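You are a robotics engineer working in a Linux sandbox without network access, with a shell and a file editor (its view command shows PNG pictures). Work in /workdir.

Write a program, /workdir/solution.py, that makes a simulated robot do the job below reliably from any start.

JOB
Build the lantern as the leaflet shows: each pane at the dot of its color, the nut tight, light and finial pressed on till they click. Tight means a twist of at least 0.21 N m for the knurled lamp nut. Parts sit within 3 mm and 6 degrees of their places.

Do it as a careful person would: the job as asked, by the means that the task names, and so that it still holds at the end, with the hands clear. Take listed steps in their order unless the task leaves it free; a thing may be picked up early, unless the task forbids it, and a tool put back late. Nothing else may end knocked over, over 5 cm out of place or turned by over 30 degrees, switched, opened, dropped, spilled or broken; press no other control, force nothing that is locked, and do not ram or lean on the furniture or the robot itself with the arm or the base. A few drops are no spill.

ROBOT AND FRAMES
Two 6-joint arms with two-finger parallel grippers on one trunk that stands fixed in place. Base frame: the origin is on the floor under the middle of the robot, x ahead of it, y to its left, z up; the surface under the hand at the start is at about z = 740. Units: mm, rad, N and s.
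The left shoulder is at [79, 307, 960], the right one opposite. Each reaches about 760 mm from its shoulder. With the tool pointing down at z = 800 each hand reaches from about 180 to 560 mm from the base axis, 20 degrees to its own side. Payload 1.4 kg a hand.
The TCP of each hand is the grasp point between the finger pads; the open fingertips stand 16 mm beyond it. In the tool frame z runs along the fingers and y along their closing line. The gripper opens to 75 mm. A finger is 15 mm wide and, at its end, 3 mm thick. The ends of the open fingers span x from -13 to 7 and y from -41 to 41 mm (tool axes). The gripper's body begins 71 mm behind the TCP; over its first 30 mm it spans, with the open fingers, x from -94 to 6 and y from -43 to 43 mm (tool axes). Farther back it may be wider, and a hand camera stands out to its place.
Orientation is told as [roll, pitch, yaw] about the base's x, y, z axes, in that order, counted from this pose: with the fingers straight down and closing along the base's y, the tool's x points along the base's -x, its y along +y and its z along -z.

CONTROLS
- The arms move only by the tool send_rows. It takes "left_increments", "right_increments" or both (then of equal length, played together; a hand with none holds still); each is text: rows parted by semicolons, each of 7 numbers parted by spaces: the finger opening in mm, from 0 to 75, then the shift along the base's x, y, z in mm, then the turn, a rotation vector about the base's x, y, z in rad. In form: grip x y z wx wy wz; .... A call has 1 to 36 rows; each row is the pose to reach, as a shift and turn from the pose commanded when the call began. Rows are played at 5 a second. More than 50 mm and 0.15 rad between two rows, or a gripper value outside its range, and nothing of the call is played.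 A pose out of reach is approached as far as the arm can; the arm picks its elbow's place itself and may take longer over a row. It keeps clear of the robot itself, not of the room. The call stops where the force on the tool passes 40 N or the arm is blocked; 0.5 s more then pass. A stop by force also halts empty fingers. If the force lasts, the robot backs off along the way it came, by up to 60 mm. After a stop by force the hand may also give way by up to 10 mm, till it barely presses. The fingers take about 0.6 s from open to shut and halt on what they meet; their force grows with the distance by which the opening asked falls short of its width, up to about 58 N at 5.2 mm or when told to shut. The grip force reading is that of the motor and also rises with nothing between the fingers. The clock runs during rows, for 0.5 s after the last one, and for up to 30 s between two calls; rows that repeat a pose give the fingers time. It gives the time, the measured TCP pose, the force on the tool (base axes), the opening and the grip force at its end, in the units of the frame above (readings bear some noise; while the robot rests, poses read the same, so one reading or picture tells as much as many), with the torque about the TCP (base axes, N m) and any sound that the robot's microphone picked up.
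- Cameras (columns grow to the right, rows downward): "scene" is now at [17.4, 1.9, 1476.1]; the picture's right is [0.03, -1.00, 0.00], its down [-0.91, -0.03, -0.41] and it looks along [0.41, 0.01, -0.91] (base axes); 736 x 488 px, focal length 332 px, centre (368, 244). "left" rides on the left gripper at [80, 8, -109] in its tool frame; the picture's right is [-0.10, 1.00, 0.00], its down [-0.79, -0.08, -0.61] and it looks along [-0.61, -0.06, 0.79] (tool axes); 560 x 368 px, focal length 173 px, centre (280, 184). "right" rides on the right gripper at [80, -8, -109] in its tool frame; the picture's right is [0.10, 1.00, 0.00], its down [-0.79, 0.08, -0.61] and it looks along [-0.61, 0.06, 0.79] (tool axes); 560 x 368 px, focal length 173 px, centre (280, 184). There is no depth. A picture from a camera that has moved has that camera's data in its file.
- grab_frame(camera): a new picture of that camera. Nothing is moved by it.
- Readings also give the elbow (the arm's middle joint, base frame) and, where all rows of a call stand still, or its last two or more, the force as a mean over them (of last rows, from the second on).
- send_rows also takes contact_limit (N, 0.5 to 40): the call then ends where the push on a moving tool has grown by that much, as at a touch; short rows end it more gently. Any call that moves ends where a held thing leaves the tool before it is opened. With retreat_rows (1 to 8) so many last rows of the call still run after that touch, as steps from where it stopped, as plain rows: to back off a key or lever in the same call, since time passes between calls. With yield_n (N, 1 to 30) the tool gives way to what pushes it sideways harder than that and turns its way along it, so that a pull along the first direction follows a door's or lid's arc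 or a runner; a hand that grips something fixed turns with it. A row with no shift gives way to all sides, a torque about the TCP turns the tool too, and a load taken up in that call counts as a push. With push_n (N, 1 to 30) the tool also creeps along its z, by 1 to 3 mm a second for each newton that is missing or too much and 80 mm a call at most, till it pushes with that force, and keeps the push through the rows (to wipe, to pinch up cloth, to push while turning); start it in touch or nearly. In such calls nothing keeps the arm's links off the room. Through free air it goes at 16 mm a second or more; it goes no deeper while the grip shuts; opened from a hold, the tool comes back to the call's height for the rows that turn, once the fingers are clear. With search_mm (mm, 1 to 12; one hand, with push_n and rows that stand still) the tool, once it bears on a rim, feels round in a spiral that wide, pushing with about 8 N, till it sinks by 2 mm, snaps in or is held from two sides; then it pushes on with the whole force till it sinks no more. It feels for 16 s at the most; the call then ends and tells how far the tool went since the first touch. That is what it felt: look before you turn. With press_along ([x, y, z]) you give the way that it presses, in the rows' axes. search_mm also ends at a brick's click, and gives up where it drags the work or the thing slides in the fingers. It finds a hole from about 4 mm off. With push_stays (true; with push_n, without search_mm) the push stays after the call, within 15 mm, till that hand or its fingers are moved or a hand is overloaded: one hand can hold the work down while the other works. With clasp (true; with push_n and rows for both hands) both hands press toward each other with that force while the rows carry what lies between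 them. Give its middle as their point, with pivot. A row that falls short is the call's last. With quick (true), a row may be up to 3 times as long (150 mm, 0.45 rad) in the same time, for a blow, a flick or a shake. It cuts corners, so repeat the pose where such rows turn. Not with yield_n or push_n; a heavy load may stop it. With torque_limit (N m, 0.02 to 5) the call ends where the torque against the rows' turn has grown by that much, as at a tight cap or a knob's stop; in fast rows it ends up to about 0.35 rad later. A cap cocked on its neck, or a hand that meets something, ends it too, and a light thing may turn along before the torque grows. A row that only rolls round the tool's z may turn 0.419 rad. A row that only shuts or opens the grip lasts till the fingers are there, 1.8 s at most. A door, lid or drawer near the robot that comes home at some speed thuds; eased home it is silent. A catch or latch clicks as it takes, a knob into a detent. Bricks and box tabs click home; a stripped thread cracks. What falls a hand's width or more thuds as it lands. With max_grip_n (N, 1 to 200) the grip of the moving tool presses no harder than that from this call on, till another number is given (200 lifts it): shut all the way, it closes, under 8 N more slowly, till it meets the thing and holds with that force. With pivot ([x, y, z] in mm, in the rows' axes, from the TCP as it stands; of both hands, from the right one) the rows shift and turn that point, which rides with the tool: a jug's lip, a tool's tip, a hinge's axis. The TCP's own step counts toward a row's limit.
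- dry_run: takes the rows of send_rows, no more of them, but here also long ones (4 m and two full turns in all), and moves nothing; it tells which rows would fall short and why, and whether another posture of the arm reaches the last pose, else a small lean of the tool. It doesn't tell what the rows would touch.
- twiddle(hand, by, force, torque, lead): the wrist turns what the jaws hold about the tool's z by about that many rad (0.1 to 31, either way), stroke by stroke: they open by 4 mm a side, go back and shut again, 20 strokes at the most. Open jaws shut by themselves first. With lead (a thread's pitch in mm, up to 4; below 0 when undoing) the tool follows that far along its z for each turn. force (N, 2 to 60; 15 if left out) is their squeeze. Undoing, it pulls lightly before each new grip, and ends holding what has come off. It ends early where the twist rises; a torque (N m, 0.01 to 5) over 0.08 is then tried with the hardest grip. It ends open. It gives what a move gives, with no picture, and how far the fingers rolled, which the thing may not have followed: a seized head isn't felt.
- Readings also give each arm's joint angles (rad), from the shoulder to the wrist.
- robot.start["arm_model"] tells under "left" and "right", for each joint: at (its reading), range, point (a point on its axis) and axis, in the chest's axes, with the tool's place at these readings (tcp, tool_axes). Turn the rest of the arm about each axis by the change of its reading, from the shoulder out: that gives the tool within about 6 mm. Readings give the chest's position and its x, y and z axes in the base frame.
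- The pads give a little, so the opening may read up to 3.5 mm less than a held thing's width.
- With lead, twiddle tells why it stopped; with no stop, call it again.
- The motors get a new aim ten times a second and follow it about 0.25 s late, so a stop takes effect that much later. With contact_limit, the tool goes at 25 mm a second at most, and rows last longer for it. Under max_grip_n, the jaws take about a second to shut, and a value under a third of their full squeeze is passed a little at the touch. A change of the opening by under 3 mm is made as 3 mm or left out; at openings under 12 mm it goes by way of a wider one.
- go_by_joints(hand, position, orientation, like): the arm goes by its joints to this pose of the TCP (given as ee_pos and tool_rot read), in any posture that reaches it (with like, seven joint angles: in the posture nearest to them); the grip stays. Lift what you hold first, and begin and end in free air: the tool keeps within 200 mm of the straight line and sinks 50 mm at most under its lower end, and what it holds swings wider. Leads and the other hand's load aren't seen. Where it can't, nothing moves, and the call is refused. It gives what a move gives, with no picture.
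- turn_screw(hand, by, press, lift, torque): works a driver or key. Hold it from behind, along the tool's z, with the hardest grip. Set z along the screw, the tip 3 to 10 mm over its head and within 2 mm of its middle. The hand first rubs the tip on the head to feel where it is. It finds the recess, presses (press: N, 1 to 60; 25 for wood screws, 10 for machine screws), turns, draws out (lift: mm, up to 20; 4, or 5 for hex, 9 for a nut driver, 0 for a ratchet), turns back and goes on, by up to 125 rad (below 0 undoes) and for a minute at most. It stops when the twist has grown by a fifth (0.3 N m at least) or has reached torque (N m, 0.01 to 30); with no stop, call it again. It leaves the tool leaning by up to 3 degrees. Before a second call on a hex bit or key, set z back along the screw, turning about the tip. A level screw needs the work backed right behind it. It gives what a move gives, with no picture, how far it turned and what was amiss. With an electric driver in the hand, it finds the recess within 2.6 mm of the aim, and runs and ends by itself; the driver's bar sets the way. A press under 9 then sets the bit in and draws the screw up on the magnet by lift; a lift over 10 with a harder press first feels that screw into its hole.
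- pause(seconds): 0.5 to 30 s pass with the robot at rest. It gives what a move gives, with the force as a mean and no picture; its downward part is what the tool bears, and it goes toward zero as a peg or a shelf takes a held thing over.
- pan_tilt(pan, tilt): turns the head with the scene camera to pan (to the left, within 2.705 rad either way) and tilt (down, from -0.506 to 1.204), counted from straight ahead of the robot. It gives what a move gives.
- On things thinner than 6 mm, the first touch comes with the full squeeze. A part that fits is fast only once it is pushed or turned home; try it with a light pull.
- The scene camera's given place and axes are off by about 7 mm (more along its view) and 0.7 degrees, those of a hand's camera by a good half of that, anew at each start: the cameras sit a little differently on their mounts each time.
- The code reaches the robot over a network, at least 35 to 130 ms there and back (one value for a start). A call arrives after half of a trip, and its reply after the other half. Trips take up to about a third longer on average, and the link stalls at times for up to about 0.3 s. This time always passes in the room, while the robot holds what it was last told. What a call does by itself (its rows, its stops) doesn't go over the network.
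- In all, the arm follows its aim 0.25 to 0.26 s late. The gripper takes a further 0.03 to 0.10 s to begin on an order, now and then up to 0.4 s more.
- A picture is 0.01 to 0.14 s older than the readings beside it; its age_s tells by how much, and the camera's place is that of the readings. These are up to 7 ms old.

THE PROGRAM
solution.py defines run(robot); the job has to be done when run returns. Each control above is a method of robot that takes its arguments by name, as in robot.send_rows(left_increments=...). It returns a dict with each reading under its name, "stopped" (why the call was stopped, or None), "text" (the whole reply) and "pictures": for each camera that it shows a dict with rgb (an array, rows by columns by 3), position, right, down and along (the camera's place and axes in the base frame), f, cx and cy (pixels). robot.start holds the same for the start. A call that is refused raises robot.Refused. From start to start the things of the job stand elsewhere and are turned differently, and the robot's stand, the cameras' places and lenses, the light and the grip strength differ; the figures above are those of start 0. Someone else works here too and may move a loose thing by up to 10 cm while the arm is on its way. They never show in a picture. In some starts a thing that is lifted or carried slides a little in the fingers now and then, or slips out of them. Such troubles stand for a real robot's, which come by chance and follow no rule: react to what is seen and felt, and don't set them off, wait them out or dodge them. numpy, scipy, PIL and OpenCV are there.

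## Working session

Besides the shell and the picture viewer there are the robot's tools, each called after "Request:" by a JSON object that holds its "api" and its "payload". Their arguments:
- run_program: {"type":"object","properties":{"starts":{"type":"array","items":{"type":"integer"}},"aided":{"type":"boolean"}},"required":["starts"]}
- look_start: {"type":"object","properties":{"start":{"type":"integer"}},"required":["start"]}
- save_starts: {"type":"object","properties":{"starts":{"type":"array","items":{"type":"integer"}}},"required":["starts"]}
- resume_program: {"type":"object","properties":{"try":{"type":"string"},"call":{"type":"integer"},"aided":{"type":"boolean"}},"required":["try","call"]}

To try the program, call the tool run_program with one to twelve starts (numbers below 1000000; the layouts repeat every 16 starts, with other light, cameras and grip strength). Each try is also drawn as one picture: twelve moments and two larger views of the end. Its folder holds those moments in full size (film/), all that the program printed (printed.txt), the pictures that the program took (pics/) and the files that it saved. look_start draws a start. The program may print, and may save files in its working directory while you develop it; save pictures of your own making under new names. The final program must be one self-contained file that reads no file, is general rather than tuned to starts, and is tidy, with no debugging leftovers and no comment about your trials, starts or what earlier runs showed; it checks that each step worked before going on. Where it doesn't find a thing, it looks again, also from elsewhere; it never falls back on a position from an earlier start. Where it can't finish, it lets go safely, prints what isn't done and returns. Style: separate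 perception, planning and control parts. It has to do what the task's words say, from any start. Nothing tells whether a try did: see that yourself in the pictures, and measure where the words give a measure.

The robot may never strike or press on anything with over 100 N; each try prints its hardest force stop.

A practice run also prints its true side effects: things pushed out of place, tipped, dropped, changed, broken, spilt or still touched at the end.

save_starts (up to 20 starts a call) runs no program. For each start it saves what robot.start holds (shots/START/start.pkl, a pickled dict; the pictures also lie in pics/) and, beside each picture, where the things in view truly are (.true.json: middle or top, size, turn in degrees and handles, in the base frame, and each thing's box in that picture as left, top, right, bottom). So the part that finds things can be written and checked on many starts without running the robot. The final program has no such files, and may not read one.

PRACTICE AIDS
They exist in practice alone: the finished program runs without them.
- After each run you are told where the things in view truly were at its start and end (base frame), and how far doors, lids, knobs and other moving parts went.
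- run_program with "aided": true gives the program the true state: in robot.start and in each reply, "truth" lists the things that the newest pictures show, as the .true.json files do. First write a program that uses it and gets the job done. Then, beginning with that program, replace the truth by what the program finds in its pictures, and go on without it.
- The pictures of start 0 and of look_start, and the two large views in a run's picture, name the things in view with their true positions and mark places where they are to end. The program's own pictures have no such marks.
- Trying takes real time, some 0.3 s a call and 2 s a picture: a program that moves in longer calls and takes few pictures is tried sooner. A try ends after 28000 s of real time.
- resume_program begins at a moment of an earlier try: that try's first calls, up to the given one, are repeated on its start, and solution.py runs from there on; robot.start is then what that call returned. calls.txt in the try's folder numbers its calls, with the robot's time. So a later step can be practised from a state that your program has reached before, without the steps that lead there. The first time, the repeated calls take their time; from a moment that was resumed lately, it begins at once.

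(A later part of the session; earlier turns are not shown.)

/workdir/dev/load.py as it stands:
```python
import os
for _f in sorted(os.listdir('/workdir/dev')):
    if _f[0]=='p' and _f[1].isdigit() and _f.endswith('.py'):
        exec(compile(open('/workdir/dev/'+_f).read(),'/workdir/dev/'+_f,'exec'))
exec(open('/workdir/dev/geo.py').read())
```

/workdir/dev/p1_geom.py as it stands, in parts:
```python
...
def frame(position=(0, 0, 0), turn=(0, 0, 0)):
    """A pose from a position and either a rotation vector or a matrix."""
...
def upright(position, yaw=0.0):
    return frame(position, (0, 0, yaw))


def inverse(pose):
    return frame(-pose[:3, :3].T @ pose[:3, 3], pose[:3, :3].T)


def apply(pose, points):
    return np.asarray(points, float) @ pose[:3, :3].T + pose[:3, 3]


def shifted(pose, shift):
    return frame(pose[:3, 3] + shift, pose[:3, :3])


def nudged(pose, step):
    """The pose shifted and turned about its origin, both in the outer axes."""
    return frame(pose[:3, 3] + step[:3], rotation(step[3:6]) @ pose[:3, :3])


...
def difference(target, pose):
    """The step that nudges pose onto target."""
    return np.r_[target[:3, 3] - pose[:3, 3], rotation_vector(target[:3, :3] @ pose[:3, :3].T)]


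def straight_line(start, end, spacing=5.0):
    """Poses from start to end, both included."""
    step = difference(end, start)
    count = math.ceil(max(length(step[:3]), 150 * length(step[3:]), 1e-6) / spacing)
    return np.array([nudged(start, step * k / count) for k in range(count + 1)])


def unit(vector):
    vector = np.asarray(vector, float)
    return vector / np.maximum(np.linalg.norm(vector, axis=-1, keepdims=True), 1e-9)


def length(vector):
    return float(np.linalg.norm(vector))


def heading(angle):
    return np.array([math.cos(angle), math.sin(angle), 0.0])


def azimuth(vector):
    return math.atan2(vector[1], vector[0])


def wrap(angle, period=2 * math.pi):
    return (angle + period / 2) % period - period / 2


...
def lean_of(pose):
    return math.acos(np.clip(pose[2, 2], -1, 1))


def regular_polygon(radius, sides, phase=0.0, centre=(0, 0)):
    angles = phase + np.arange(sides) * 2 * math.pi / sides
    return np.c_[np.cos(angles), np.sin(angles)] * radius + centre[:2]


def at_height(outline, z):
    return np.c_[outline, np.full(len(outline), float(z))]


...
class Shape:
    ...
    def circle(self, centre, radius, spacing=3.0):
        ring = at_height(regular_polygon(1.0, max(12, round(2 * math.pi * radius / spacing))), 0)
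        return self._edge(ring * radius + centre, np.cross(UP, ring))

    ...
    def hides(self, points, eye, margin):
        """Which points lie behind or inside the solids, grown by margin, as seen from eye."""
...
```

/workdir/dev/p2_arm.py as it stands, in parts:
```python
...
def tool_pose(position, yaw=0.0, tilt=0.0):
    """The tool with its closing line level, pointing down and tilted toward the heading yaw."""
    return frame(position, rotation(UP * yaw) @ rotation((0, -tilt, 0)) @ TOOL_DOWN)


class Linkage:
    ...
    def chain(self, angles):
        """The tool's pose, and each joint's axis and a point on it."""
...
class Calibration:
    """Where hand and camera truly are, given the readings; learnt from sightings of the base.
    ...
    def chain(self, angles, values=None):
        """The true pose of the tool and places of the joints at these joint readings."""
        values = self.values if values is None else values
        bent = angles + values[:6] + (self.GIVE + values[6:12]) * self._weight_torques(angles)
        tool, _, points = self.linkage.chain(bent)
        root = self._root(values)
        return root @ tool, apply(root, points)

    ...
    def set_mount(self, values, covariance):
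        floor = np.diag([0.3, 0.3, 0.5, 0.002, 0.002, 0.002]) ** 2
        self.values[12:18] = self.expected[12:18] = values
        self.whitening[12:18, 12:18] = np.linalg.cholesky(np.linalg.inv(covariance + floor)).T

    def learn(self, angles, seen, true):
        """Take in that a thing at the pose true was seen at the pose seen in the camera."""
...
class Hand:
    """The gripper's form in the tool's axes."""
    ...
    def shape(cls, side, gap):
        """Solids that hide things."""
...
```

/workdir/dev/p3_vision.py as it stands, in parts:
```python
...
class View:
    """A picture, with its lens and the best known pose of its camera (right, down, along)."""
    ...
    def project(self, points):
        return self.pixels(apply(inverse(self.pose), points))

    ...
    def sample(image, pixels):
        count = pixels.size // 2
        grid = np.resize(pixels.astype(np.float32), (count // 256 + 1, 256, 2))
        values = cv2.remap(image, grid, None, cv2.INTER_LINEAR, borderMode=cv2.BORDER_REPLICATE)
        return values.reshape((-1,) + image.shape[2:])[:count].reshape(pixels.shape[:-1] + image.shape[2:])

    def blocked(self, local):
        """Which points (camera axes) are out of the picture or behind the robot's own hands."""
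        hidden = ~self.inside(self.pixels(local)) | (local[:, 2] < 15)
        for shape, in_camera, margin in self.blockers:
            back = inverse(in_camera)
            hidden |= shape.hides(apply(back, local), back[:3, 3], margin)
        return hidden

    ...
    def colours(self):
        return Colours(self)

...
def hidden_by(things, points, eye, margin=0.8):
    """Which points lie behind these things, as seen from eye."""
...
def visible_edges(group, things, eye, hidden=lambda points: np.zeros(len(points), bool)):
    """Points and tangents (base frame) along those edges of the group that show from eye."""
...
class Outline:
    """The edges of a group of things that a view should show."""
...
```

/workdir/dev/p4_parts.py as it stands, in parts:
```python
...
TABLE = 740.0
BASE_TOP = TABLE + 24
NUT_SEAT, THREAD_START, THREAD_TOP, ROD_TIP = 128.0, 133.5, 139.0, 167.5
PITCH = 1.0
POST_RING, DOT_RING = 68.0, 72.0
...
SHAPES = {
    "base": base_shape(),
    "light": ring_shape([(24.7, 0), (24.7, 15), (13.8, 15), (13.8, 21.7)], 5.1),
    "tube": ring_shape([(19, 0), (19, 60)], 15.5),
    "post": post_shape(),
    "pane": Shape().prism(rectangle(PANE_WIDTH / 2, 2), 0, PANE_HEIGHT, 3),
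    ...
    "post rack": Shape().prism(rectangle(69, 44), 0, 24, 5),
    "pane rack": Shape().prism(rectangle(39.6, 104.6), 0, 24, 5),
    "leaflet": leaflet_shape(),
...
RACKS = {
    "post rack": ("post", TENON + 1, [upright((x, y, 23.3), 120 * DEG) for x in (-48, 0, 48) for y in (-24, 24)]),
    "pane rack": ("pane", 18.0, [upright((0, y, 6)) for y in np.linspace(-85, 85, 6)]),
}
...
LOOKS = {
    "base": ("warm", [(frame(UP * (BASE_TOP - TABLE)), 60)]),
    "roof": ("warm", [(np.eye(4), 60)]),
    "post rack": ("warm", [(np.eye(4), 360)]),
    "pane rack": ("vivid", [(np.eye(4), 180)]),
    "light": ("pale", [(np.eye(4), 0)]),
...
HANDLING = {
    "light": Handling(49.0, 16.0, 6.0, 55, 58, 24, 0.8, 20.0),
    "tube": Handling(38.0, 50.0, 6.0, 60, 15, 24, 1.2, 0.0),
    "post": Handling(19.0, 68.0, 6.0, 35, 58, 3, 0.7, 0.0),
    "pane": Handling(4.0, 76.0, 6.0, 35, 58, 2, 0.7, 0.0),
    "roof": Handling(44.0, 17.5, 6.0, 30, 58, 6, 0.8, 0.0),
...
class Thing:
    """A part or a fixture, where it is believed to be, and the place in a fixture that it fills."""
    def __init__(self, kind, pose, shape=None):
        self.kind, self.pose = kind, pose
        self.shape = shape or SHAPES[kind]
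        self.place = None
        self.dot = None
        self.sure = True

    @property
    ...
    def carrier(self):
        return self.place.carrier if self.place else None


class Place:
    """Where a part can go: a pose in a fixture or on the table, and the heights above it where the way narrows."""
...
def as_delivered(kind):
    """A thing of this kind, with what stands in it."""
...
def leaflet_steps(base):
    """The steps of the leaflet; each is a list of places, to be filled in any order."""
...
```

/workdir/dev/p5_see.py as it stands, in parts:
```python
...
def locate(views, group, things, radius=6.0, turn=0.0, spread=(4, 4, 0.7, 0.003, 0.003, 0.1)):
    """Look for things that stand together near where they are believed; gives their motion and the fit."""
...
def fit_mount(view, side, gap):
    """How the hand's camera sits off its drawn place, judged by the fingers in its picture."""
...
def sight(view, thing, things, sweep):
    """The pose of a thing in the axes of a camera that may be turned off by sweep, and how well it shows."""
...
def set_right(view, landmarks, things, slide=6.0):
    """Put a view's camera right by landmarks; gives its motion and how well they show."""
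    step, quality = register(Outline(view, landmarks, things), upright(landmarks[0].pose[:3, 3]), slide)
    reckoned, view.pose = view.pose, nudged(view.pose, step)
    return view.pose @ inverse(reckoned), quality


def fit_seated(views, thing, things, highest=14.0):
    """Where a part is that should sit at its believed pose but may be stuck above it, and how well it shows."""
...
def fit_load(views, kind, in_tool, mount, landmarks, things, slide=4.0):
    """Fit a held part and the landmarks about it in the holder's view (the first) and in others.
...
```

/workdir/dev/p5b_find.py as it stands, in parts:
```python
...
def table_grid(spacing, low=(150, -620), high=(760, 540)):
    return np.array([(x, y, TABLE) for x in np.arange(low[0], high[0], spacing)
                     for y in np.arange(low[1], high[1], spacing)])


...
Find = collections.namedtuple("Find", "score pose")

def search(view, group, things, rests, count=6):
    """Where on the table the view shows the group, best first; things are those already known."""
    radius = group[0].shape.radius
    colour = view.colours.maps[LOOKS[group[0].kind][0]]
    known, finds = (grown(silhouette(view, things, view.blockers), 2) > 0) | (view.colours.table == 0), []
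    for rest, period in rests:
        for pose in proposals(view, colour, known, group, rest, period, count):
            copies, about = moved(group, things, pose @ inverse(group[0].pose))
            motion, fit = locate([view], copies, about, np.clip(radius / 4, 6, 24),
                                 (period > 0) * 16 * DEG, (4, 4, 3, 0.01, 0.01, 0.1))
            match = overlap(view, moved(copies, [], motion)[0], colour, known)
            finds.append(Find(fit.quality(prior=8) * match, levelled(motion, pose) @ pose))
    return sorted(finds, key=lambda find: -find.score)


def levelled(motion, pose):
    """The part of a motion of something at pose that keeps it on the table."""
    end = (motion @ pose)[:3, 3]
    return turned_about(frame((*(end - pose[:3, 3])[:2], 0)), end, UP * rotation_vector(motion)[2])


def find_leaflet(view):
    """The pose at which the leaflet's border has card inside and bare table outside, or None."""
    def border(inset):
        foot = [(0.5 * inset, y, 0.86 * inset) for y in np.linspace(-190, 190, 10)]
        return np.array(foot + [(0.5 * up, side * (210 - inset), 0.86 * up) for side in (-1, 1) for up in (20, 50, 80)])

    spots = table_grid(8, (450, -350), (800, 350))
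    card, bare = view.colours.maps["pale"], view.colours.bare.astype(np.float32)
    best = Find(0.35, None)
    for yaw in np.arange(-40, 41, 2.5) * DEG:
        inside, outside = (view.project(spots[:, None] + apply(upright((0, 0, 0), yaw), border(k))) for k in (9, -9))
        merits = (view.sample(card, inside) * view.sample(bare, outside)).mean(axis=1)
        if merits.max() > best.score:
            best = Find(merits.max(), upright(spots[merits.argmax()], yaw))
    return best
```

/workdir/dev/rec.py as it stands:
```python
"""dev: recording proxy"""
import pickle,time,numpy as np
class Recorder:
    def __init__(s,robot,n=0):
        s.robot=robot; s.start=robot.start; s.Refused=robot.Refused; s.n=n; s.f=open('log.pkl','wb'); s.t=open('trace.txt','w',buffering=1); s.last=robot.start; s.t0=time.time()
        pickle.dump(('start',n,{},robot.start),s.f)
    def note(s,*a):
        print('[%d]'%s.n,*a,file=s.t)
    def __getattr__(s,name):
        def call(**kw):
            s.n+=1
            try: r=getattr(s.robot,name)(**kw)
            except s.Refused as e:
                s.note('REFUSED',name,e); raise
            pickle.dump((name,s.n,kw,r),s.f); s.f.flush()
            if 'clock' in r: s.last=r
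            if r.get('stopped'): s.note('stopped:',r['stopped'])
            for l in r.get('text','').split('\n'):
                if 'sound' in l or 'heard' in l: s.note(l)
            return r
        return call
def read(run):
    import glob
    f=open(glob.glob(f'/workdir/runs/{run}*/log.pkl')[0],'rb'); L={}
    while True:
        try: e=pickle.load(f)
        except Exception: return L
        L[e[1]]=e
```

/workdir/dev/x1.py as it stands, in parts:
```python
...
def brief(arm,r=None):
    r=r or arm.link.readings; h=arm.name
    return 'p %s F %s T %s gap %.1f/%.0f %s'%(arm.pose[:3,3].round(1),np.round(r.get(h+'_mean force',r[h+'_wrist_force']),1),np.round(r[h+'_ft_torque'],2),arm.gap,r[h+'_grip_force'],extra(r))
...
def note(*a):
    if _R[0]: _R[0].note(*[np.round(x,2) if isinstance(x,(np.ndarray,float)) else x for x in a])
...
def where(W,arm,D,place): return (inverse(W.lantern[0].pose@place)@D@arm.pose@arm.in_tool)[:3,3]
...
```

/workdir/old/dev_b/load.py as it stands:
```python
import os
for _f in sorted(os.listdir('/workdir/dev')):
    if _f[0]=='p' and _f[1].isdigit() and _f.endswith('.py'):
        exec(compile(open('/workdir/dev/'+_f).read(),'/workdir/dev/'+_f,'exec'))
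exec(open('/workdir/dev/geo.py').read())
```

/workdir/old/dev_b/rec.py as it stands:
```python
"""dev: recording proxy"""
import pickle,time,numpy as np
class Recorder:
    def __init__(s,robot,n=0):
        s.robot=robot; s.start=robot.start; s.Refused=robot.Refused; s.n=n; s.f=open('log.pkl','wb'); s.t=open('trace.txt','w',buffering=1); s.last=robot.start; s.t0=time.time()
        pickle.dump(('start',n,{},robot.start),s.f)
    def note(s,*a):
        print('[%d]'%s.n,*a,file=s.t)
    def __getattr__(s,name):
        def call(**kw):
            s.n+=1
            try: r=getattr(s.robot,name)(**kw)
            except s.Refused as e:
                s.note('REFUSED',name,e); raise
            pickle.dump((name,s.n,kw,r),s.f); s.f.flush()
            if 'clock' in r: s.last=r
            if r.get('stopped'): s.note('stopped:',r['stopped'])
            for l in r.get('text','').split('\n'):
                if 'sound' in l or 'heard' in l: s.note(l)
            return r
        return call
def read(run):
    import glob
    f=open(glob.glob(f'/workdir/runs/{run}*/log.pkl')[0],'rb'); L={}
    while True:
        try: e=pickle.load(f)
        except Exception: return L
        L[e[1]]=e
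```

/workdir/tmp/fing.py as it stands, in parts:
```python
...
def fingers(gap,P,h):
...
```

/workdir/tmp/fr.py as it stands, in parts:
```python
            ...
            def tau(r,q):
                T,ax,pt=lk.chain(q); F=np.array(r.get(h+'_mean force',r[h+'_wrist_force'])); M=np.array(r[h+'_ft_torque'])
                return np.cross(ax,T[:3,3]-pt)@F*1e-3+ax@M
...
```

```bash
cd /workdir; cat > dev/p6_plan.py <<'E'


# =============================================================================
# Planning, part 1: what is where, and free paths.
# =============================================================================

SPOTS = table_grid(20, (160, -560), (690, 500))


class World:
    """Everything the arms have to keep clear of."""

    FAR = 40.0
    BETWEEN_ARMS = 32.0
    NOBODY = np.zeros((0, 3)), np.zeros(0)

    def __init__(self, arms):
        self.arms = arms
        self.things = [Thing("stand", np.eye(4))]
        self.bare = np.zeros(len(SPOTS), bool)

    def standing(self, ignore=()):
        """The things that are not in a hand."""
        held = [arm.load for arm in self.arms]
        return [thing for thing in self.things if thing not in held and thing not in ignore]

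    def of_kind(self, kind):
        return [thing for thing in self.things if thing.kind == kind]

    def group(self, thing):
        """The fixture that the thing is or stands in, and all that stands in it."""
        fixture = thing.carrier or thing
        return [fixture] + [other for other in self.standing() if other.carrier is fixture]

    def filling(self, place):
        return next((thing for thing in self.things if thing.place is place), None)

    def other(self, arm):
        return next(candidate for candidate in self.arms if candidate is not arm)

    def clearance(self, points, ignore=()):
        return np.min([thing.shape.clearance(apply(inverse(thing.pose), points)) for thing in self.standing(ignore)], axis=0)

    def room(self, arm, angles, gap, load=None, ignore=(), others=None):
        """The least clearance of the arm at each set of joint angles.

        others are balls (centres, radii) that take the place of the other arm as it stands.
        """
        centres, radii = arm_balls(arm, angles, gap, load)
        gaps = np.minimum(centres[..., 2] - TABLE - radii, self.FAR)
        low, high = (centres - radii[:, None]).min(axis=(0, 1)), (centres + radii[:, None]).max(axis=(0, 1))
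        for thing in self.standing(ignore):
            corners = apply(thing.pose, thing.shape.corners)
            if np.any(corners.min(axis=0) > high + self.FAR) or np.any(corners.max(axis=0) < low - self.FAR):
                continue
            local = apply(inverse(thing.pose), centres)
            beyond = np.maximum(thing.shape.bounds[0] - local, local - thing.shape.bounds[1])
            boxed = np.linalg.norm(np.maximum(beyond, 0), axis=-1)
            near = boxed - radii < gaps
            if near.any():
                distance = np.maximum(thing.shape.clearance(local[near]), np.where(boxed > 0, boxed, -1e6)[near])
                gaps[near] = np.minimum(gaps[near], distance - np.broadcast_to(radii, near.shape)[near])
        room = gaps.min(axis=1)
        if others is None:
            other = self.other(arm)
            others = arm_balls(other, other.angles, other.gap, other.carried)
        points = others[0].reshape(-1, 3)
        sizes = np.broadcast_to(others[1] + self.BETWEEN_ARMS, others[0].shape[:-1]).ravel()
        near = np.all((points + sizes[:, None] > low - self.FAR) & (points - sizes[:, None] < high + self.FAR), axis=1)
        if near.any():
            room = np.minimum(room, [(cdist(pose, points[near]) - sizes[near] - radii[:, None]).min() for pose in centres])
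        return room


def move_all(group, motion):
    for thing in group:
        thing.pose = motion @ thing.pose


def arm_balls(arm, angles, gap, load=None):
    """Centres (poses x balls x 3) and radii of balls that fill the arm; load is (shape, pose in the tool)."""
    tool, joints = arm.model.chain(np.atleast_2d(angles))
    balls = Hand.balls(round(gap))
    if load:
        balls = np.vstack([balls, np.c_[apply(load[1], load[0].balls[:, :3]), load[0].balls[:, 3]]])
    hand = balls[:, :3] @ tool[:, :3, :3].transpose(0, 2, 1) + tool[:, None, :3, 3]
    links = [joints[:, 2] + share * (joints[:, 3] - joints[:, 2]) for share in (0.0, 0.25, 0.5, 0.75, 1.0)]
    return np.concatenate([hand, np.stack(links + [joints[:, 4]], axis=1)], axis=1), np.r_[balls[:, 3], [50] * 5, 45]


def column(pose, rise, spacing=15.0):
    """The pose and copies of it straight above, up to rise."""
    return np.array([shifted(pose, UP * z) for z in np.linspace(0, rise, math.ceil(rise / spacing) + 1)])


def plan_route(world, arm, goal, gap, others=None, wanted=18.0):
    """Finely sampled legs of joint angles from where the arm is to the tool pose goal, or None.

    Away from its ends the route also keeps above small things that may have been moved unseen.
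    """
    rng = np.random.default_rng(0)
    root = arm.model.linkage.root
    vias = [tool_pose(root + heading(turn) * rng.uniform(180, 480) + UP * rng.uniform(0, 170),
                      turn + rng.uniform(-1, 1), rng.uniform(0, 1.1)) for turn in arm.side * rng.uniform(-1.3, 1.1, 60)]
    nodes, margin = arm.model.joints(np.concatenate([[goal], column(arm.pose, 210, 35)[1:], column(goal, 210, 35)[1:], vias]))
    if margin[0] < 0:
        return None
    nodes = np.vstack([arm.angles, nodes[:1], nodes[1:][margin[1:] > 0.08]])

    def free(angles):
        centres, radii = arm_balls(arm, angles, gap, arm.carried)
        return np.c_[world.room(arm, angles, gap, arm.carried, others=others), (centres[..., 2] - radii).min(axis=1) - TABLE]

    room = free(nodes)
    if room[1, 0] < 4:
        return None
    keep = (room[:, 0] > np.minimum(wanted, room[:2, 0].min() - 1)) | (np.arange(len(nodes)) < 2)
    nodes, room = nodes[keep], room[keep]
    marks = np.c_[arm.model.tool(nodes)[:, :3, 3], 200 * nodes]
    cost, legs = cdist(marks, marks) + 90, {}
    for _ in range(120):
        distance, previous = dijkstra(cost, indices=1, return_predecessors=True)
        if not np.isfinite(distance[0]):
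            break
        stops = [0]
        while stops[-1] != 1:
            stops.append(previous[stops[-1]])
        for a, b in zip(stops, stops[1:]):
            if (a, b) not in legs:
                leg = np.linspace(nodes[a], nodes[b], math.ceil(cost[a, b] / 22) + 1)
                off = cdist(arm.model.tool(leg)[:, :2, 3], marks[:2, :2])
                needed = (room[:2] - 2 + np.maximum(off - 3, 0)[..., None] * (0.2, 0.5)).min(axis=1)
                if np.any(free(leg) < np.minimum(needed, (wanted, 70))):
                    cost[a, b] = cost[b, a] = np.inf
                    break
                legs[a, b] = leg
        else:
            return [legs[pair] for pair in zip(stops, stops[1:])]
    return None


def least_delay(first, second):
    """By how many rows the second of two arms has to wait; each is given as the balls along its track."""
    sizes = first[1][:, None] + second[1] + World.BETWEEN_ARMS
    gaps = np.array([[(cdist(a, b) - sizes).min() for b in second[0]] for a in first[0]])
    needed = min(15.0, gaps[-1].min(), gaps[:, 0].min())
    rows = np.arange(sum(gaps.shape))[:, None]
    for delay in range(len(gaps)):
        if gaps[np.clip(rows + (-2, -1, 0, 1), 0, len(gaps) - 1), np.clip(rows - delay, 0, gaps.shape[1] - 1)].min() >= needed:
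            return delay
    return len(gaps)


# =============================================================================
# Planning, part 2: grips, moves and viewpoints.
# =============================================================================

Grip = collections.namedtuple("Grip", "pose width cost")
Move = collections.namedtuple("Move", "cost arm thing grip tool place")
NO_MOVE = Move(np.inf, *[None] * 5)
HOVER = 45.0


def opening(grip):
    return min(grip.width + 22, Hand.OPEN)


def grip_at(kind, yaw, tilt, height=None):
    """The pose of the tool in the part's axes."""
    handling = HANDLING[kind]
    return tool_pose(UP * (height or handling.height), yaw, tilt) @ frame((0, 0, handling.beyond - Hand.LEVELS[0]))


@functools.lru_cache
def grips_of(kind):
    handling = HANDLING[kind]
    ways = {"post": [(30, 19, 0), (90, 19, 0), (0, 22, 3), (60, 22, 3)],
            "roof": [(yaw, handling.width, 0) for yaw in (0, 20, 40)]}.get(kind, [(0, handling.width, 0)])
    return [Grip(grip_at(kind, yaw * DEG, tilt * DEG), width, cost + abs(tilt - handling.tilt) / 40)
            for yaw, width, cost in ways for tilt in range(-120, 125, 5)]


def posture_cost(angles, margin):
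    return np.where(margin > 0.08, 4 * np.maximum(0, 0.35 - margin) + 0.15 * (angles[..., 4:] ** 2).sum(axis=-1), np.inf)


class Reach:
    """The ways for one arm to have a part at one pose, and to go straight up from there, in each of some grips."""

    def __init__(self, world, arm, thing, pose, rise, grips=None):
        self.world, self.arm, self.thing, self.rise = world, arm, thing, rise
        self.grips = grips or grips_of(thing.kind)
        turns = HANDLING[thing.kind].turns
        spins = np.array([upright((0, 0, 0), k * 2 * math.pi / turns) for k in range(turns)])
        self.tools = pose @ spins @ np.array([grip.pose for grip in self.grips])[:, None]
        angles, margin = arm.model.joints(np.stack([self.tools, frame(UP * rise) @ self.tools]))
        self.costs = posture_cost(angles[0], margin.min(axis=0)) + 20 * np.abs(self.tools[..., 2, 1])
        self.bounds = self.costs.min(axis=1)
        self.known = {}

    def best(self, index):
        """Cost and tool pose of the best way that is free in this grip."""
        if index not in self.known:
            self.known[index] = np.inf, None
            for turn in np.argsort(self.costs[index]):
                cost, tool = self.costs[index, turn], self.tools[index, turn]
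                if cost >= min(self.known[index][0], 12):
                    break
                path = self.arm.model.joints(column(shifted(tool, UP * 4), self.rise - 4))[0]
                room = self.world.room(self.arm, path, opening(self.grips[index]), ignore=[self.thing], others=World.NOBODY)
                cost += 0.1 * max(0, 14 - room[1:].min()) + 0.3 * max(0, 4 - room[0])
                if room[0] > 2.5 and room[1:].min() > 3.5 and cost < self.known[index][0]:
                    self.known[index] = cost, tool
        return self.known[index]


def lift_for(thing):
    return max(HOVER, thing.place.entry + 20 if thing.place else 0)


def picks_of(world, thing, pose=None, rise=None):
    return [Reach(world, arm, thing, thing.pose if pose is None else pose, rise or lift_for(thing)) for arm in world.arms]


def cheapest_move(world, picks, place, limit=np.inf):
    """The best way, if it costs less than limit, to take a part as in one of the picks and bring it to the place."""
    puts = {arm: Reach(world, arm, picks[0].thing, place.pose, place.entry + 25) for arm in world.arms}
    costs = np.array([grip.cost for grip in picks[0].grips])
    bounds = np.array([costs + pick.bounds + puts[pick.arm].bounds for pick in picks])
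    best = NO_MOVE._replace(cost=limit)
    for which, index in zip(*np.unravel_index(np.argsort(bounds, axis=None), bounds.shape)):
        if bounds[which, index] >= best.cost:
            break
        pick = picks[which]
        cost = costs[index] + puts[pick.arm].best(index)[0]
        if cost + pick.bounds[index] < best.cost and cost + pick.best(index)[0] < best.cost:
            best = Move(cost + pick.best(index)[0], pick.arm, pick.thing, pick.grips[index], pick.best(index)[1], place)
    return best if best.arm else NO_MOVE


def table_places(world, thing, near, count=4):
    """Places on bare table for the part, in the ways it can rest there."""
    size = thing.shape.radius
    bare = cdist(SPOTS, SPOTS) < size + 35
    free = (bare @ world.bare >= 0.85 * bare.sum(axis=1).max()) & (world.clearance(SPOTS + UP * 5, [thing]) > size + 45)
    costs, places = np.where(free, np.linalg.norm((SPOTS - near)[:, :2], axis=1), np.inf), []
    rest, period = LOOKS[thing.kind][1][0]
    while len(places) < count * max(1, period // 45) and np.isfinite(costs.min()):
        spot = SPOTS[costs.argmin()]
        costs[np.linalg.norm(SPOTS - spot, axis=1) < 90] = np.inf
        for yaw in np.arange(max(1, period // 45)) * 45 * DEG:
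            pose = upright((0, 0, 0), yaw) @ rest
            places.append(Place(thing.kind, shifted(pose, spot - apply(pose, thing.shape.middle) * (1, 1, 0))))
    return places


def plan_move(world, things, places, spare):
    """The next move toward filling the places, the hardest one first.

    Where no arm can both take a part and set it in, it first goes to one of the spare places or onto the table.
    """
    picks = {thing: picks_of(world, thing) for thing in things}
    options = []
    for place in places:
        fitting = [pick for thing in things if thing.dot == place.dot for pick in picks[thing]]
        options.append((cheapest_move(world, fitting, place), place, fitting))
    best, place, fitting = max(options, key=lambda option: option[0].cost)
    for thing in dict.fromkeys(pick.thing for pick in fitting):
        for on_table in (False, True):
            if best.cost > (6.0 if on_table else 3.0):
                stages = table_places(world, thing, (thing.middle + place.pose[:3, 3]) / 2) if on_table else spare
                for stage in (stage for stage in stages if stage is not place):
                    first = cheapest_move(world, picks[thing], stage, best.cost - 1.5)
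                    if first.arm:
                        onward = picks_of(world, thing, stage.pose, max(HOVER, stage.entry + 20))
                        cost = first.cost + 1.5 + cheapest_move(world, onward, place, best.cost - first.cost - 1.5).cost
                        best = first._replace(cost=cost) if cost < best.cost else best
    return best


def plan_strokes(world, nut):
    """The arm, the grip and the range of headings (rad) with which the nut can be turned farthest in one go."""
    headings, best = np.arange(-180, 181, 5) * DEG, (0.0, None, None, None)
    for arm, tilt in itertools.product(world.arms, range(15, 50, 5)):
        grip = grip_at("nut", 0.0, tilt * DEG, HANDLING["nut"].height + 1)
        angles, margin = arm.model.joints(np.array([upright(nut.pose[:3, 3], a) @ grip for a in headings]))
        free = margin > 0.1
        if free.any():
            free[free] = world.room(arm, angles[free], 48, ignore=[nut], others=World.NOBODY) > 1.5
        ends = np.flatnonzero(np.diff(np.r_[0, free, 0])).reshape(-1, 2)
        for low, high in zip(headings[ends[:, 0]], headings[ends[:, 1] - 1]):
            spare = max(0.0, high - low - 205 * DEG) / 2
            merit = high - low - 2 * spare - abs(tilt - 20) * DEG
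            if merit > best[0]:
                best = merit, arm, Grip(grip, HANDLING["nut"].width, 0.0), (low + spare, high - spare)
    return best[1:]


def viewpoints(world, arm, points, ray_cost, distances, downs, others=None):
    """Tool poses from which the hand's camera has the points in view, best first.

    ray_cost rates a direction of the line of sight; downs are the depressions (degrees) to try.
    """
    target, mount = points.mean(axis=0), arm.model.mount()
    line = target - (arm.pose @ mount)[:3, 3]
    rays, tools, costs, ray_of = [unit(line)], [arm.pose], [max(length(line), min(distances)) / 100 - 0.5], [0]
    for turn, down in itertools.product(np.arange(-140, 141, 20) * DEG, np.array(downs) * DEG):
        rays.append(heading(turn) * math.cos(down) - UP * math.sin(down))
        for aside, above in itertools.product((-0.7, -0.35, 0.0, 0.35, 0.7), (0.15, 0.45)):
            tool = tool_pose((0, 0, 0), turn + aside, 53 * DEG - down + above)
            for distance in distances:
                tools.append(shifted(tool, target - rays[-1] * distance - tool[:3, :3] @ mount[:3, 3]))
                costs.append(distance / 100 + 0.3 * abs(aside))
                ray_of.append(len(rays) - 1)
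    angles, margin = arm.model.joints(np.array(tools))
    usable = np.flatnonzero((margin > 0.08) & (np.array(costs) < max(distances) / 100 + 0.25))
    rated = {ray: ray_cost(rays[ray]) for ray in {ray_of[k] for k in usable}}
    costs = np.array(costs) + 4 * np.maximum(0, 0.25 - margin) + 0.2 * np.abs(angles - arm.angles).max(axis=1)
    for k in sorted(usable, key=lambda k: costs[k] + rated[ray_of[k]]):
        if np.isfinite(rated[ray_of[k]]) and in_view(arm, tools[k], points) \
                and world.room(arm, angles[k], arm.gap, arm.carried, others=others)[0] > 20:
            yield tools[k]


def in_view(arm, tool, points):
    """Whether the points are in the hand camera's picture, and clear of its own fingers."""
    local = apply(inverse(tool @ arm.model.mount()), points)
    return np.all(np.abs(local[:, :2]) < local[:, 2:] * (1.3, 0.85)) and not np.any(
        Hand.shape(arm.side, round(arm.gap)).hides(apply(inverse(tool), points), arm.model.mount()[:3, 3], 3.0))


def watch_spots(world, arm, tool, place):
    """Where the other hand's camera best sees what the worker's own cannot: how far off the held part's tip is."""
    entering = shifted(tool, UP * (place.entry + 4))
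    held = Thing(arm.load.kind, entering @ arm.in_tool)
    things = world.standing() + [Thing("hand", entering, Hand.shape(arm.side, round(arm.gap)))]
    tip = apply(held.pose, place.tip)
    depth = unit(tip - (entering @ arm.model.mount())[:3, 3])

    def ray_cost(ray):
        points, tangents = visible_edges([held], things, tip - ray * 170)
        weights = 1 / (1 + (np.linalg.norm(points - tip, axis=1) / 30) ** 2)
        gain = weights @ (unit(np.cross(ray, tangents)) @ depth) ** 2
        return -1.2 * math.log(gain) + abs(ray[2] + 0.45) if gain > 1.5 else np.inf

    swept = arm_balls(arm, arm.model.joints(column(tool, max(place.entry + 25, HOVER), 40))[0], arm.gap + 20, arm.carried)
    points = tip + np.array(list(itertools.product((-12, 12), (-12, 12), (-35, 15))))
    return viewpoints(world, world.other(arm), points, ray_cost, (150, 190, 240, 300), (15, 28, 40, 55), swept)


def look_spots(world, arm, point):
    """Where the hand's camera has a close and free view down on a point."""
    def ray_cost(ray):
        return np.inf if hidden_by(world.standing(), point[None], point - ray * 250)[0] else abs(ray[2] + 0.85)

    points = point + np.array(list(itertools.product((-30, 30), (-30, 30), (0,))))
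    return viewpoints(world, arm, points, ray_cost, (200, 260, 330), (40, 55, 70), World.NOBODY)


def calibration_spots(arm, base):
    """Poses in quite different postures, from which the hand's camera sees the base."""
    centre = base.pose[:3, 3]
    radial = azimuth(centre - arm.model.linkage.root)
    for back, up, aside, tilt in ((60, 236, 0, 25), (40, 226, -50, 25), (40, 226, 50, 25), (0, 226, 0, 45), (130, 216, 0, 5),
                                  (100, 166, -40, 30), (90, 136, -60, 15), (90, 136, 0, 45), (90, 136, 60, 15),
                                  (100, 166, 40, 30)):
        tools = np.array([tool_pose(centre - heading(radial + aside * DEG / 2) * (back + more) + UP * up,
                                    radial + aside * DEG, tilt * DEG) for more in range(0, 140, 20)])
        yield tools[arm.model.joints(tools)[1] > 0.08]


def rest_pose(arm):
    return tool_pose((230, 400 * arm.side, 1030), 20 * DEG * arm.side, 25 * DEG)
E
cat > dev/p7_control.py <<'E'


# =============================================================================
# Control, part 1: the link to the robot, and the arms.
# =============================================================================

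class Trouble(Exception):
    """A step did not go as planned."""


class Link:
    """Passes calls to the robot and keeps its latest readings."""

    MOST_ROWS = 36

    def __init__(self, robot):
        self.robot, self.readings = robot, robot.start
        self.clicks = 0

    def call(self, control, **arguments):
        try:
            self.readings = getattr(self.robot, control)(**arguments)
        except self.robot.Refused as refusal:
            raise Trouble(f"{control} was refused: {refusal}") from refusal
        self.clicks += any(line.startswith("heard") and ("snap" in line or "click" in line)
                           for line in self.readings["text"].splitlines())
        return self.readings

    def picture(self, camera):
        return View(self.robot.grab_frame(camera=camera)["pictures"][camera])

    def play(self, tracks, **options):
        """Play each arm's rows of grip and joint angles, as steps from its present pose; tells whether a limit ended it."""
        count, widest = max(map(len, tracks.values())), 0.149 * (3 if options.get("quick") else 1)
        tracks = {arm: track[np.minimum(np.arange(count), len(track) - 1)] for arm, track in tracks.items()}
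        poses = {arm: np.concatenate([[arm.read_pose], arm.model.linkage.chain(track[:, 1:])[0]])
                 for arm, track in tracks.items()}
        done = 0
        while done < count:
            steps = {arm: increments(poses[arm][done:done + self.MOST_ROWS + 1], widest) for arm in tracks}
            taken, texts = min(map(len, steps.values())), {}
            for arm, track in tracks.items():
                rows = np.c_[track[done:done + taken, 0], steps[arm][:taken]]
                texts[arm.name + "_increments"] = ";".join(" ".join(f"{value:.4f}" for value in row) for row in rows)
                arm.grip = rows[-1, 0]
            reply = self.call("send_rows", **texts, **options)
            done += taken
            for arm in tracks:
                if arm.load and not arm.holds:
                    raise Trouble(f"the {arm.load.kind} has left the {arm.name} hand")
            if reply["stopped"] and ("torque_limit" in options or "search_mm" in options):
                return True
            if reply["stopped"] or "out of reach" in reply["text"]:
                raise Trouble(f"an arm was held up: {reply['stopped'] or 'out of reach'}")
        return False


def increments(poses, widest):
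    """Steps from the first pose to the others, for as long as their turns differ by less than widest."""
    steps = [np.zeros(6)]
    for pose in poses[1:]:
        step = difference(pose, poses[0])
        if length(step[3:] - steps[-1][3:]) > math.pi:
            step[3:] -= 2 * math.pi * unit(step[3:])
        if len(steps) > 1 and length(step[3:] - steps[-1][3:]) > widest:
            break
        steps.append(step)
    return np.array(steps[1:])


class Arm:
    """One arm. Poses are true ones as far as they are known; joint angles are as the motors read them."""

    LEAD = np.array([10, 14, 14, 26, 16, 16]) * 1e-3
    STIFFNESS = np.array([400.0, 500.0, 400.0, 65.0, 50.0, 50.0])
    DRAG = 3.0
    CREEP = 3.2

    def __init__(self, link, name):
        self.link, self.name, self.side = link, name, SIDES[name]
        self.model = Calibration(self.side, link.readings["chest position"])
        self.grip = min(self.gap, Hand.OPEN)
        self.load, self.in_tool, self.width = None, None, 0.0
        self.drift = np.eye(4)
        self.told_mount = inverse(self.read_pose) @ View(link.readings["pictures"][name]).told

    def reading(self, key):
        return self.link.readings[f"{self.name}_{key}"]

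    @property
    def read_pose(self):
        return frame(self.reading("ee_pos"), Rotation.from_euler("xyz", self.reading("tool_rot")).as_matrix() @ TOOL_DOWN)

    @property
    def angles(self):
        return self.model.linkage.joints(self.read_pose)[0]

    @property
    def pose(self):
        return self.model.tool(self.angles)

    @property
    def gap(self):
        return float(self.reading("finger_gap"))

    @property
    def holds(self):
        return self.gap > self.width - min(6.0, 0.7 * self.width)

    @property
    def carried(self):
        return (self.load.shape, self.in_tool) if self.load else None

    @property
    def load_pose(self):
        """The held part's pose, put right by the drift that the latest pictures showed."""
        return self.drift @ self.pose @ self.in_tool

    @property
    def upward_force(self):
        return float(self.link.readings.get(self.name + "_mean force", self.reading("wrist_force"))[2])

    def picture(self):
        view = self.link.picture(self.name)
        view.angles = self.model.linkage.joints(view.told @ inverse(self.told_mount))[0]
        view.tool = self.model.tool(view.angles)
        view.pose = view.tool @ self.model.mount()
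        view.blockers = [(Hand.shape(self.side, round(self.gap)), inverse(self.model.mount()), 1.5)]
        return view

    def track(self, rows, grip=None):
        return np.c_[np.full(len(rows), np.clip(self.grip if grip is None else grip, 0, Hand.OPEN)), rows]

    def send(self, rows, grip=None, **options):
        return self.link.play({self: self.track(rows, grip)}, **options)

    def still(self, count):
        return np.tile(self.angles, (count, 1))

    def paced(self, path, speed):
        """Rows that follow a finely sampled path of joint angles at speed (mm/s), easing in and out."""
        poses = self.model.linkage.chain(path)[0]
        steps = np.array([difference(b, a) for a, b in zip(poses, poses[1:])])
        turns = np.maximum(np.linalg.norm(steps[:, 3:], axis=1), np.abs(np.diff(path, axis=0)).max(axis=1))
        progress = np.r_[0, np.cumsum(np.maximum(np.linalg.norm(steps[:, :3], axis=1) * 5 / speed, turns / 0.135) + 1e-9)]
        pace = np.ones(math.ceil(progress[-1]))
        if len(pace) > 2:
            pace = np.r_[0.4, pace[1:], 0.6, 0.25]
        marks = np.cumsum(pace) / pace.sum() * progress[-1]
        return np.column_stack([np.interp(marks, progress, joint) for joint in path.T])

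    def rows(self, legs, speed, land=False):
        """Rows along the legs. To land is to end from above, each joint always from the same side,
        so that its friction repeats and the next step can make up for it."""
        there = legs[-1][-1]
        way, ending = np.zeros(6), [0.0]
        if land:
            way = self.model.joints(shifted(self.model.tool(there), UP * 8))[0] - there
            way, ending = np.copysign(np.maximum(np.abs(way), self.LEAD), way + 1e-3), [1, 1, 0.6, 0.25, 0, 0, 0]
        legs = legs[:-1] + [legs[-1] + np.linspace(0, 1, len(legs[-1]))[:, None] * way]
        return np.vstack([self.paced(leg, speed) for leg in legs] + [there + np.outer(ending, way)])

    def line_to(self, target):
        path, margin = self.model.joints(straight_line(self.pose, target))
        if margin[1:].min() < min(0.0, margin[0]):
            raise Trouble(f"the {self.name} arm cannot go straight there")
        return [path]

    def rise(self, height, grip=None, speed=90.0, **options):
        """Go straight up, as far as the arm reaches; first set the grip, if one is given."""
        path, margin = self.model.joints(column(self.pose, height, 5))
        path = path[:max(2, np.argmin(np.r_[margin, -1] > min(0.02, margin[0] - 0.01)))]
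        self.send(np.vstack([self.still(2 * (grip is not None)), self.rows([path], speed)]), grip, **options)

    def come_down(self, target, speed=100.0):
        self.send(self.rows(self.line_to(target), speed, land=True))

    def settle(self, target, point, tolerance, tries=6):
        """Come down again and again till a point of the tool is that near its place, seen from above."""
        for attempt in range(tries):
            self.come_down(nudged(self.pose, difference(target, self.pose) * (1.0 if attempt < 2 else 0.6)))
            miss = apply(self.pose, point) - apply(target, point)
            note('   settle', miss)
            if length(miss[:2]) < tolerance * (1 + attempt / tries) and abs(miss[2]) < 1.5:
                break

    def _downward(self):
        """The change of the joints for each mm that the tool goes down."""
        here, below = self.model.joints(np.array([self.pose, shifted(self.pose, -UP * 10)]))[0]
        return (below - here) / 10

    def pushing(self, force):
        """Options with which the tool creeps truly downward till it pushes with that force."""
        way = self.model.linkage.chain(self.angles + self._downward())[0][:3, 3] - self.read_pose[:3, 3]
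        return {"push_n": force, "press_along": unit(way).round(4).tolist()}

    def sink(self, depth, force=3.0):
        """Go down by about depth, or till something is in the way."""
        bottom = self.pose[2, 3] - depth
        while (left := self.pose[2, 3] - bottom) > 2:
            before, count = self.pose[2, 3], int(np.clip(left / self.CREEP, 1, 16))
            self.send(self.still(count), **self.pushing(force))
            if before - self.pose[2, 3] < 0.6 * count * self.CREEP:
                break

    def press(self, depth, force, step=2.0):
        """Press straight down in small steps till it clicks, or up to that depth or force; tells whether it clicked.

        The wrist is softer than the other joints, so a mere step down would also push sideways.
        The aim is therefore skewed in step with the force.
        """
        bottom, met, clicks = self.pose[2, 3] - depth, 0.0, self.link.clicks
        for _ in range(45):
            tool, axes, points = self.model.linkage.chain(self.angles)
            levers = np.cross(axes, tool[:3, 3] - points)[:, 2]
            give, down = -levers * 1e-3 / self.STIFFNESS, self._downward()
            grown = max(self.upward_force - self.DRAG, 0.0) - met
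            met += grown
            note('   press', self.pose[2, 3] - bottom, brief(self))
            if self.pose[2, 3] <= bottom or met >= force or self.link.clicks > clicks:
                break
            self.send(np.tile(self.angles + down * step + (give + down * (levers @ give)) * grown, (2, 1)))
        return self.link.clicks > clicks
E
```

```text
(no output)
```

```bash
cd /workdir; python - <<'E'
s=open('dev/p7_control.py').read()
s=s.replace("* grown, (2, 1)))","* grown, (3, 1)))")
open('dev/p7_control.py','w').write(s)

s=open('dev/p6_plan.py').read()
s=s.replace('''"cost arm thing grip tool place")
NO_MOVE = Move(np.inf, *[None] * 5)''','''"cost arm thing grip tool place spin aim")
NO_MOVE = Move(np.inf, *[None] * 7)''')
s=s.replace('''        pick = picks[which]
        cost = costs[index] + puts[pick.arm].best(index)[0]
        if cost + pick.bounds[index] < best.cost and cost + pick.best(index)[0] < best.cost:
            best = Move(cost + pick.best(index)[0], pick.arm, pick.thing, pick.grips[index], pick.best(index)[1], place)
''','''        pick = picks[which]
        grip, (cost, tool) = pick.grips[index], puts[pick.arm].best(index)
        cost += grip.cost
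        if cost + pick.bounds[index] < best.cost and cost + pick.best(index)[0] < best.cost:
            best = Move(cost + pick.best(index)[0], pick.arm, pick.thing, grip, pick.best(index)[1],
                        place, inverse(place.pose) @ tool @ inverse(grip.pose), place)
''')
s=s.replace("best = first._replace(cost=cost) if cost < best.cost else best","best = first._replace(cost=cost, aim=place) if cost < best.cost else best")
s=s.replace('''def least_delay(first, second):''','''def plan_routes(world, goals, gaps):
    """Routes for one or both arms, in an order in which they could go one after the other; or None."""
    for order in itertools.permutations(goals):
        routes, others = {}, None
        for arm in order:
            routes[arm] = plan_route(world, arm, goals[arm], gaps[arm], others)
            if routes[arm] is None:
                break
            others = arm_balls(arm, routes[arm][-1][-1], gaps[arm], arm.carried)
        else:
            return routes
    return None


def distances_between(first, second):
    """The clearance between two arms, for each pose of the one and each of the other; both are given as balls."""
    sizes = first[1][:, None] + second[1] + World.BETWEEN_ARMS
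    return np.array([[(cdist(a, b) - sizes).min() for b in second[0]] for a in first[0]])


def least_delay(first, second):''')
s=s.replace('''    sizes = first[1][:, None] + second[1] + World.BETWEEN_ARMS
    gaps = np.array([[(cdist(a, b) - sizes).min() for b in second[0]] for a in first[0]])
    needed''','''    gaps = distances_between(first, second)
    needed''')
s=s.replace('''    def filling(self, place):
        return next((thing for thing in self.things if thing.place is place), None)
''','''    def is_free(self, place):
        return not any(thing.place is place for thing in self.things)

    def is_filled(self, place):
        return any(thing.place is place and thing.seated and thing.dot == place.dot for thing in self.things)
''')
s=s.replace('''        self.bare = np.zeros''','''        self.places = []
        self.bare = np.zeros''')
open('dev/p6_plan.py','w').write(s)

s=open('dev/p4_parts.py').read()
s=s.replace('''        self.place = None
        self.dot = None
        self.sure = True
''','''        self.place, self.seated = None, False
        self.dot = None
        self.sure = True
''')
open('dev/p4_parts.py','w').write(s)

s=open('dev/p5b_find.py').read()
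s=s.replace("def search(view, group, things, rests, count=6):","def search(view, group, things, rests, count=6):")
s+='''

def shows(view, points, things):
    """Which points the view has a free sight of."""
    return ~view.blocked(apply(inverse(view.pose), points)) & ~hidden_by(things, points, view.pose[:3, 3])


def hue_of(views, points, things):
    """The hue (rad) of the most vivid of these points, over the views that show them."""
    tints = np.vstack([view.sample(view.colours.tints, view.project(points[shows(view, points, things)])) for view in views])
    vivid = np.linalg.norm(tints, axis=1)
    return azimuth(tints[vivid >= np.median(vivid)].mean(axis=0)) if len(tints) else np.nan


def dot_hues(views, base, things):
    patch = at_height(regular_polygon(2.0, 6), 1.0)
    return np.array([hue_of(views, apply(base.pose, patch + heading(k * 60 * DEG) * DOT_RING), things) for k in range(6)])


def pane_hues(views, panes, things):
    sheet = np.array([(x, 0, z) for x in range(-22, 23, 4) for z in range(58, 93, 4)], float)
    return np.array([hue_of(views, apply(pane.pose, sheet), [thing for thing in things if thing is not pane])
                     for pane in panes])


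def match_hues(first, second):
    """For each of the first hues its partner among the second, and by how much the next best pairing is worse."""
    misses = np.nan_to_num(wrap(first[:, None] - second) ** 2)
    orders = np.array(list(itertools.permutations(range(len(second)))))
    costs = misses[np.arange(len(first)), orders].sum(axis=1)
    return orders[costs.argmin()], np.sort(costs)[1] - costs.min()
'''
open('dev/p5b_find.py','w').write(s)
E
cat > dev/p8_skills.py <<'E'


# =============================================================================
# Control, part 2: moving both arms, and looking about.
# =============================================================================

class Mover:
    """Takes the arms from one free pose to another."""

    SPEED = 235.0

    def __init__(self, link, world):
        self.link, self.world = link, world

    def try_go(self, goals, grips=None, landing=None):
        """Move one or both arms to their goals, at the same time where they can; tells whether there was a way."""
        grips = {arm: (grips or {}).get(arm, arm.grip) for arm in goals}
        gaps = {arm: arm.gap if arm.load else max(arm.gap, grips[arm]) for arm in goals}
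        routes = plan_routes(self.world, goals, gaps)
        if routes is None:
            return False
        rows = {arm: arm.rows(legs, self.SPEED, arm is landing) for arm, legs in routes.items()}
        if len(rows) == 2:
            second = list(rows)[1]
            delay = least_delay(*(arm_balls(arm, rows[arm], gaps[arm], arm.carried) for arm in rows))
            rows[second] = np.vstack([second.still(delay), rows[second]])
        note('  go', [(arm.name, len(routes[arm]), len(rows[arm])) for arm in rows])
        for arm in rows:
            arm.drift = np.eye(4)
        self.link.play({arm: arm.track(rows[arm], grips[arm]) for arm in rows})
        return True

    def go(self, arm, tool, grip=None, work=None, spots=()):
        """Move an arm; tells whether the other one has gone to one of the spots meanwhile.

        work are the poses that the arm will need next: it lands, and the other arm makes room for them.
        """
        other, landing = self.world.other(arm), None if work is None else arm
        grips = {} if grip is None else {arm: grip}
        for spot in itertools.islice(spots, 3):
            if self.try_go({arm: tool} if np.allclose(spot, other.pose) else {other: spot, arm: tool}, grips, landing):
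                return True
        needs = arm_balls(arm, arm.model.joints(np.array([tool] if work is None else work))[0], Hand.OPEN, arm.carried)
        in_the_way = distances_between(needs, arm_balls(other, other.angles, other.gap, other.carried)).min() < 20
        if in_the_way or not self.try_go({arm: tool}, grips, landing):
            if not self.try_go({other: rest_pose(other), arm: tool}, grips, landing):
                raise Trouble(f"there is no free way for the {arm.name} arm")
        return False

    def rest(self):
        """Take both arms out of the head camera's way."""
        away = [arm for arm in self.world.arms if length((arm.pose - rest_pose(arm))[:3, 3]) > 30]
        if away and not self.try_go({arm: rest_pose(arm) for arm in away}):
            raise Trouble("there is no free way to the rest poses")


class Scout:
    """Finds out where things are."""

    FOUND = {"pane rack": 0.2}
    SHOWS = 0.35

    def __init__(self, link, world, mover):
        self.link, self.world, self.mover = link, world, mover
        self.head_error = np.eye(4)
        self.views = []

    def survey(self):
        """Find the kit, and calibrate both arms on its base."""
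        world = self.world
        for arm in world.arms:
            fit = fit_mount(View(self.link.readings["pictures"][arm.name]), arm.side, arm.gap)
            arm.model.set_mount(fit.values, fit.covariance)
            note('mount', arm.name, fit.quality(), fit.values[:3])
        self.link.play({arm: arm.track(arm.rows([arm.model.joints(column(arm.pose, 40))[0]], 120)) for arm in world.arms})
        groups = {kind: as_delivered(kind) for kind in LOOKS if kind not in ("post", "pane")}
        world.places += [thing.place for group in groups.values() for thing in group[1:]]
        base = groups["base"][0]
        self.find_base(base)
        world.things.append(Thing("leaflet", find_leaflet(self.views[0])))
        missing = [group for group in list(groups.values())[1:] if not self.identify(self.views[0], group, 1)]
        close = [view for arm in world.arms for view in self.calibrate(arm, base)]
        for group in missing:
            self.look_for(group, rests=1)
        self.match_panes(base, close[::3])
        return base

    def overview(self, pan=0.0):
        self.mover.rest()
        self.link.call("pan_tilt", pan=pan, tilt=1.15)
        view = self.link.picture("scene")
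        view.pose = self.head_error @ view.pose
        return view

    def find_base(self, base):
        """Find the base with the head camera, and by its size put that camera's height right."""
        for pan in (0.0, 0.5, -0.5):
            view = self.overview(pan)
            if self.identify(view, [base], 1):
                motion, _ = locate([view], [base], [], 2.0, spread=(4, 4, 15, 0.01, 0.01, 0.03))
                self.head_error = frame(-UP * ((motion @ base.pose)[2, 3] - base.pose[2, 3]))
                view.pose, base.pose = self.head_error @ view.pose, levelled(motion, base.pose) @ base.pose
                return self.keep(view)
        raise Trouble("the base is nowhere to be seen")

    def keep(self, view):
        self.views.append(view)
        seen = shows(view, SPOTS, self.world.standing())
        self.world.bare[seen] |= view.sample(view.colours.bare.astype(np.float32), view.project(SPOTS[seen])) > 0.5

    def calibrate(self, arm, base):
        """Look at the base in several postures, to learn where the arm truly is; gives the views."""
        views = []
        for _ in range(3):
            for tools in calibration_spots(arm, base):
                if len(tools) and self.world.room(arm, arm.model.joints(tools[0])[0], Hand.OPEN, others=World.NOBODY) > 20:
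                    self.mover.go(arm, tools[0])
                    view = arm.picture()
                    seen, quality = sight(view, base, self.world.standing(), (9 if len(views) < 2 else 4) * DEG)
                    miss = length((view.pose @ seen - base.pose)[:3, 3])
                    note('cal', arm.name, quality, difference(view.pose @ seen, base.pose))
                    if quality > 0.45 and miss < (70 if len(views) < 2 else 25):
                        arm.model.learn(view.angles, seen, base.pose)
                        view.pose = base.pose @ inverse(seen)
                        views.append(view)
            if len(views) >= 7:
                return views
            self.look_again(base)
        raise Trouble(f"the {arm.name} camera does not see the base well enough")

    def match_panes(self, base, views):
        """Note for each pane the dot of its colour."""
        world = self.world
        panes, dots = world.of_kind("pane"), dot_hues(views, base, world.standing())
        group, views = world.group(panes[0]), []
        for attempt in range(4):
            view = self.look_at(panes[2 + attempt].middle + UP * 50) if attempt else self.views[0]
            if view and set_right(view, group, world.standing())[1] > 0.25:
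                views.append(view)
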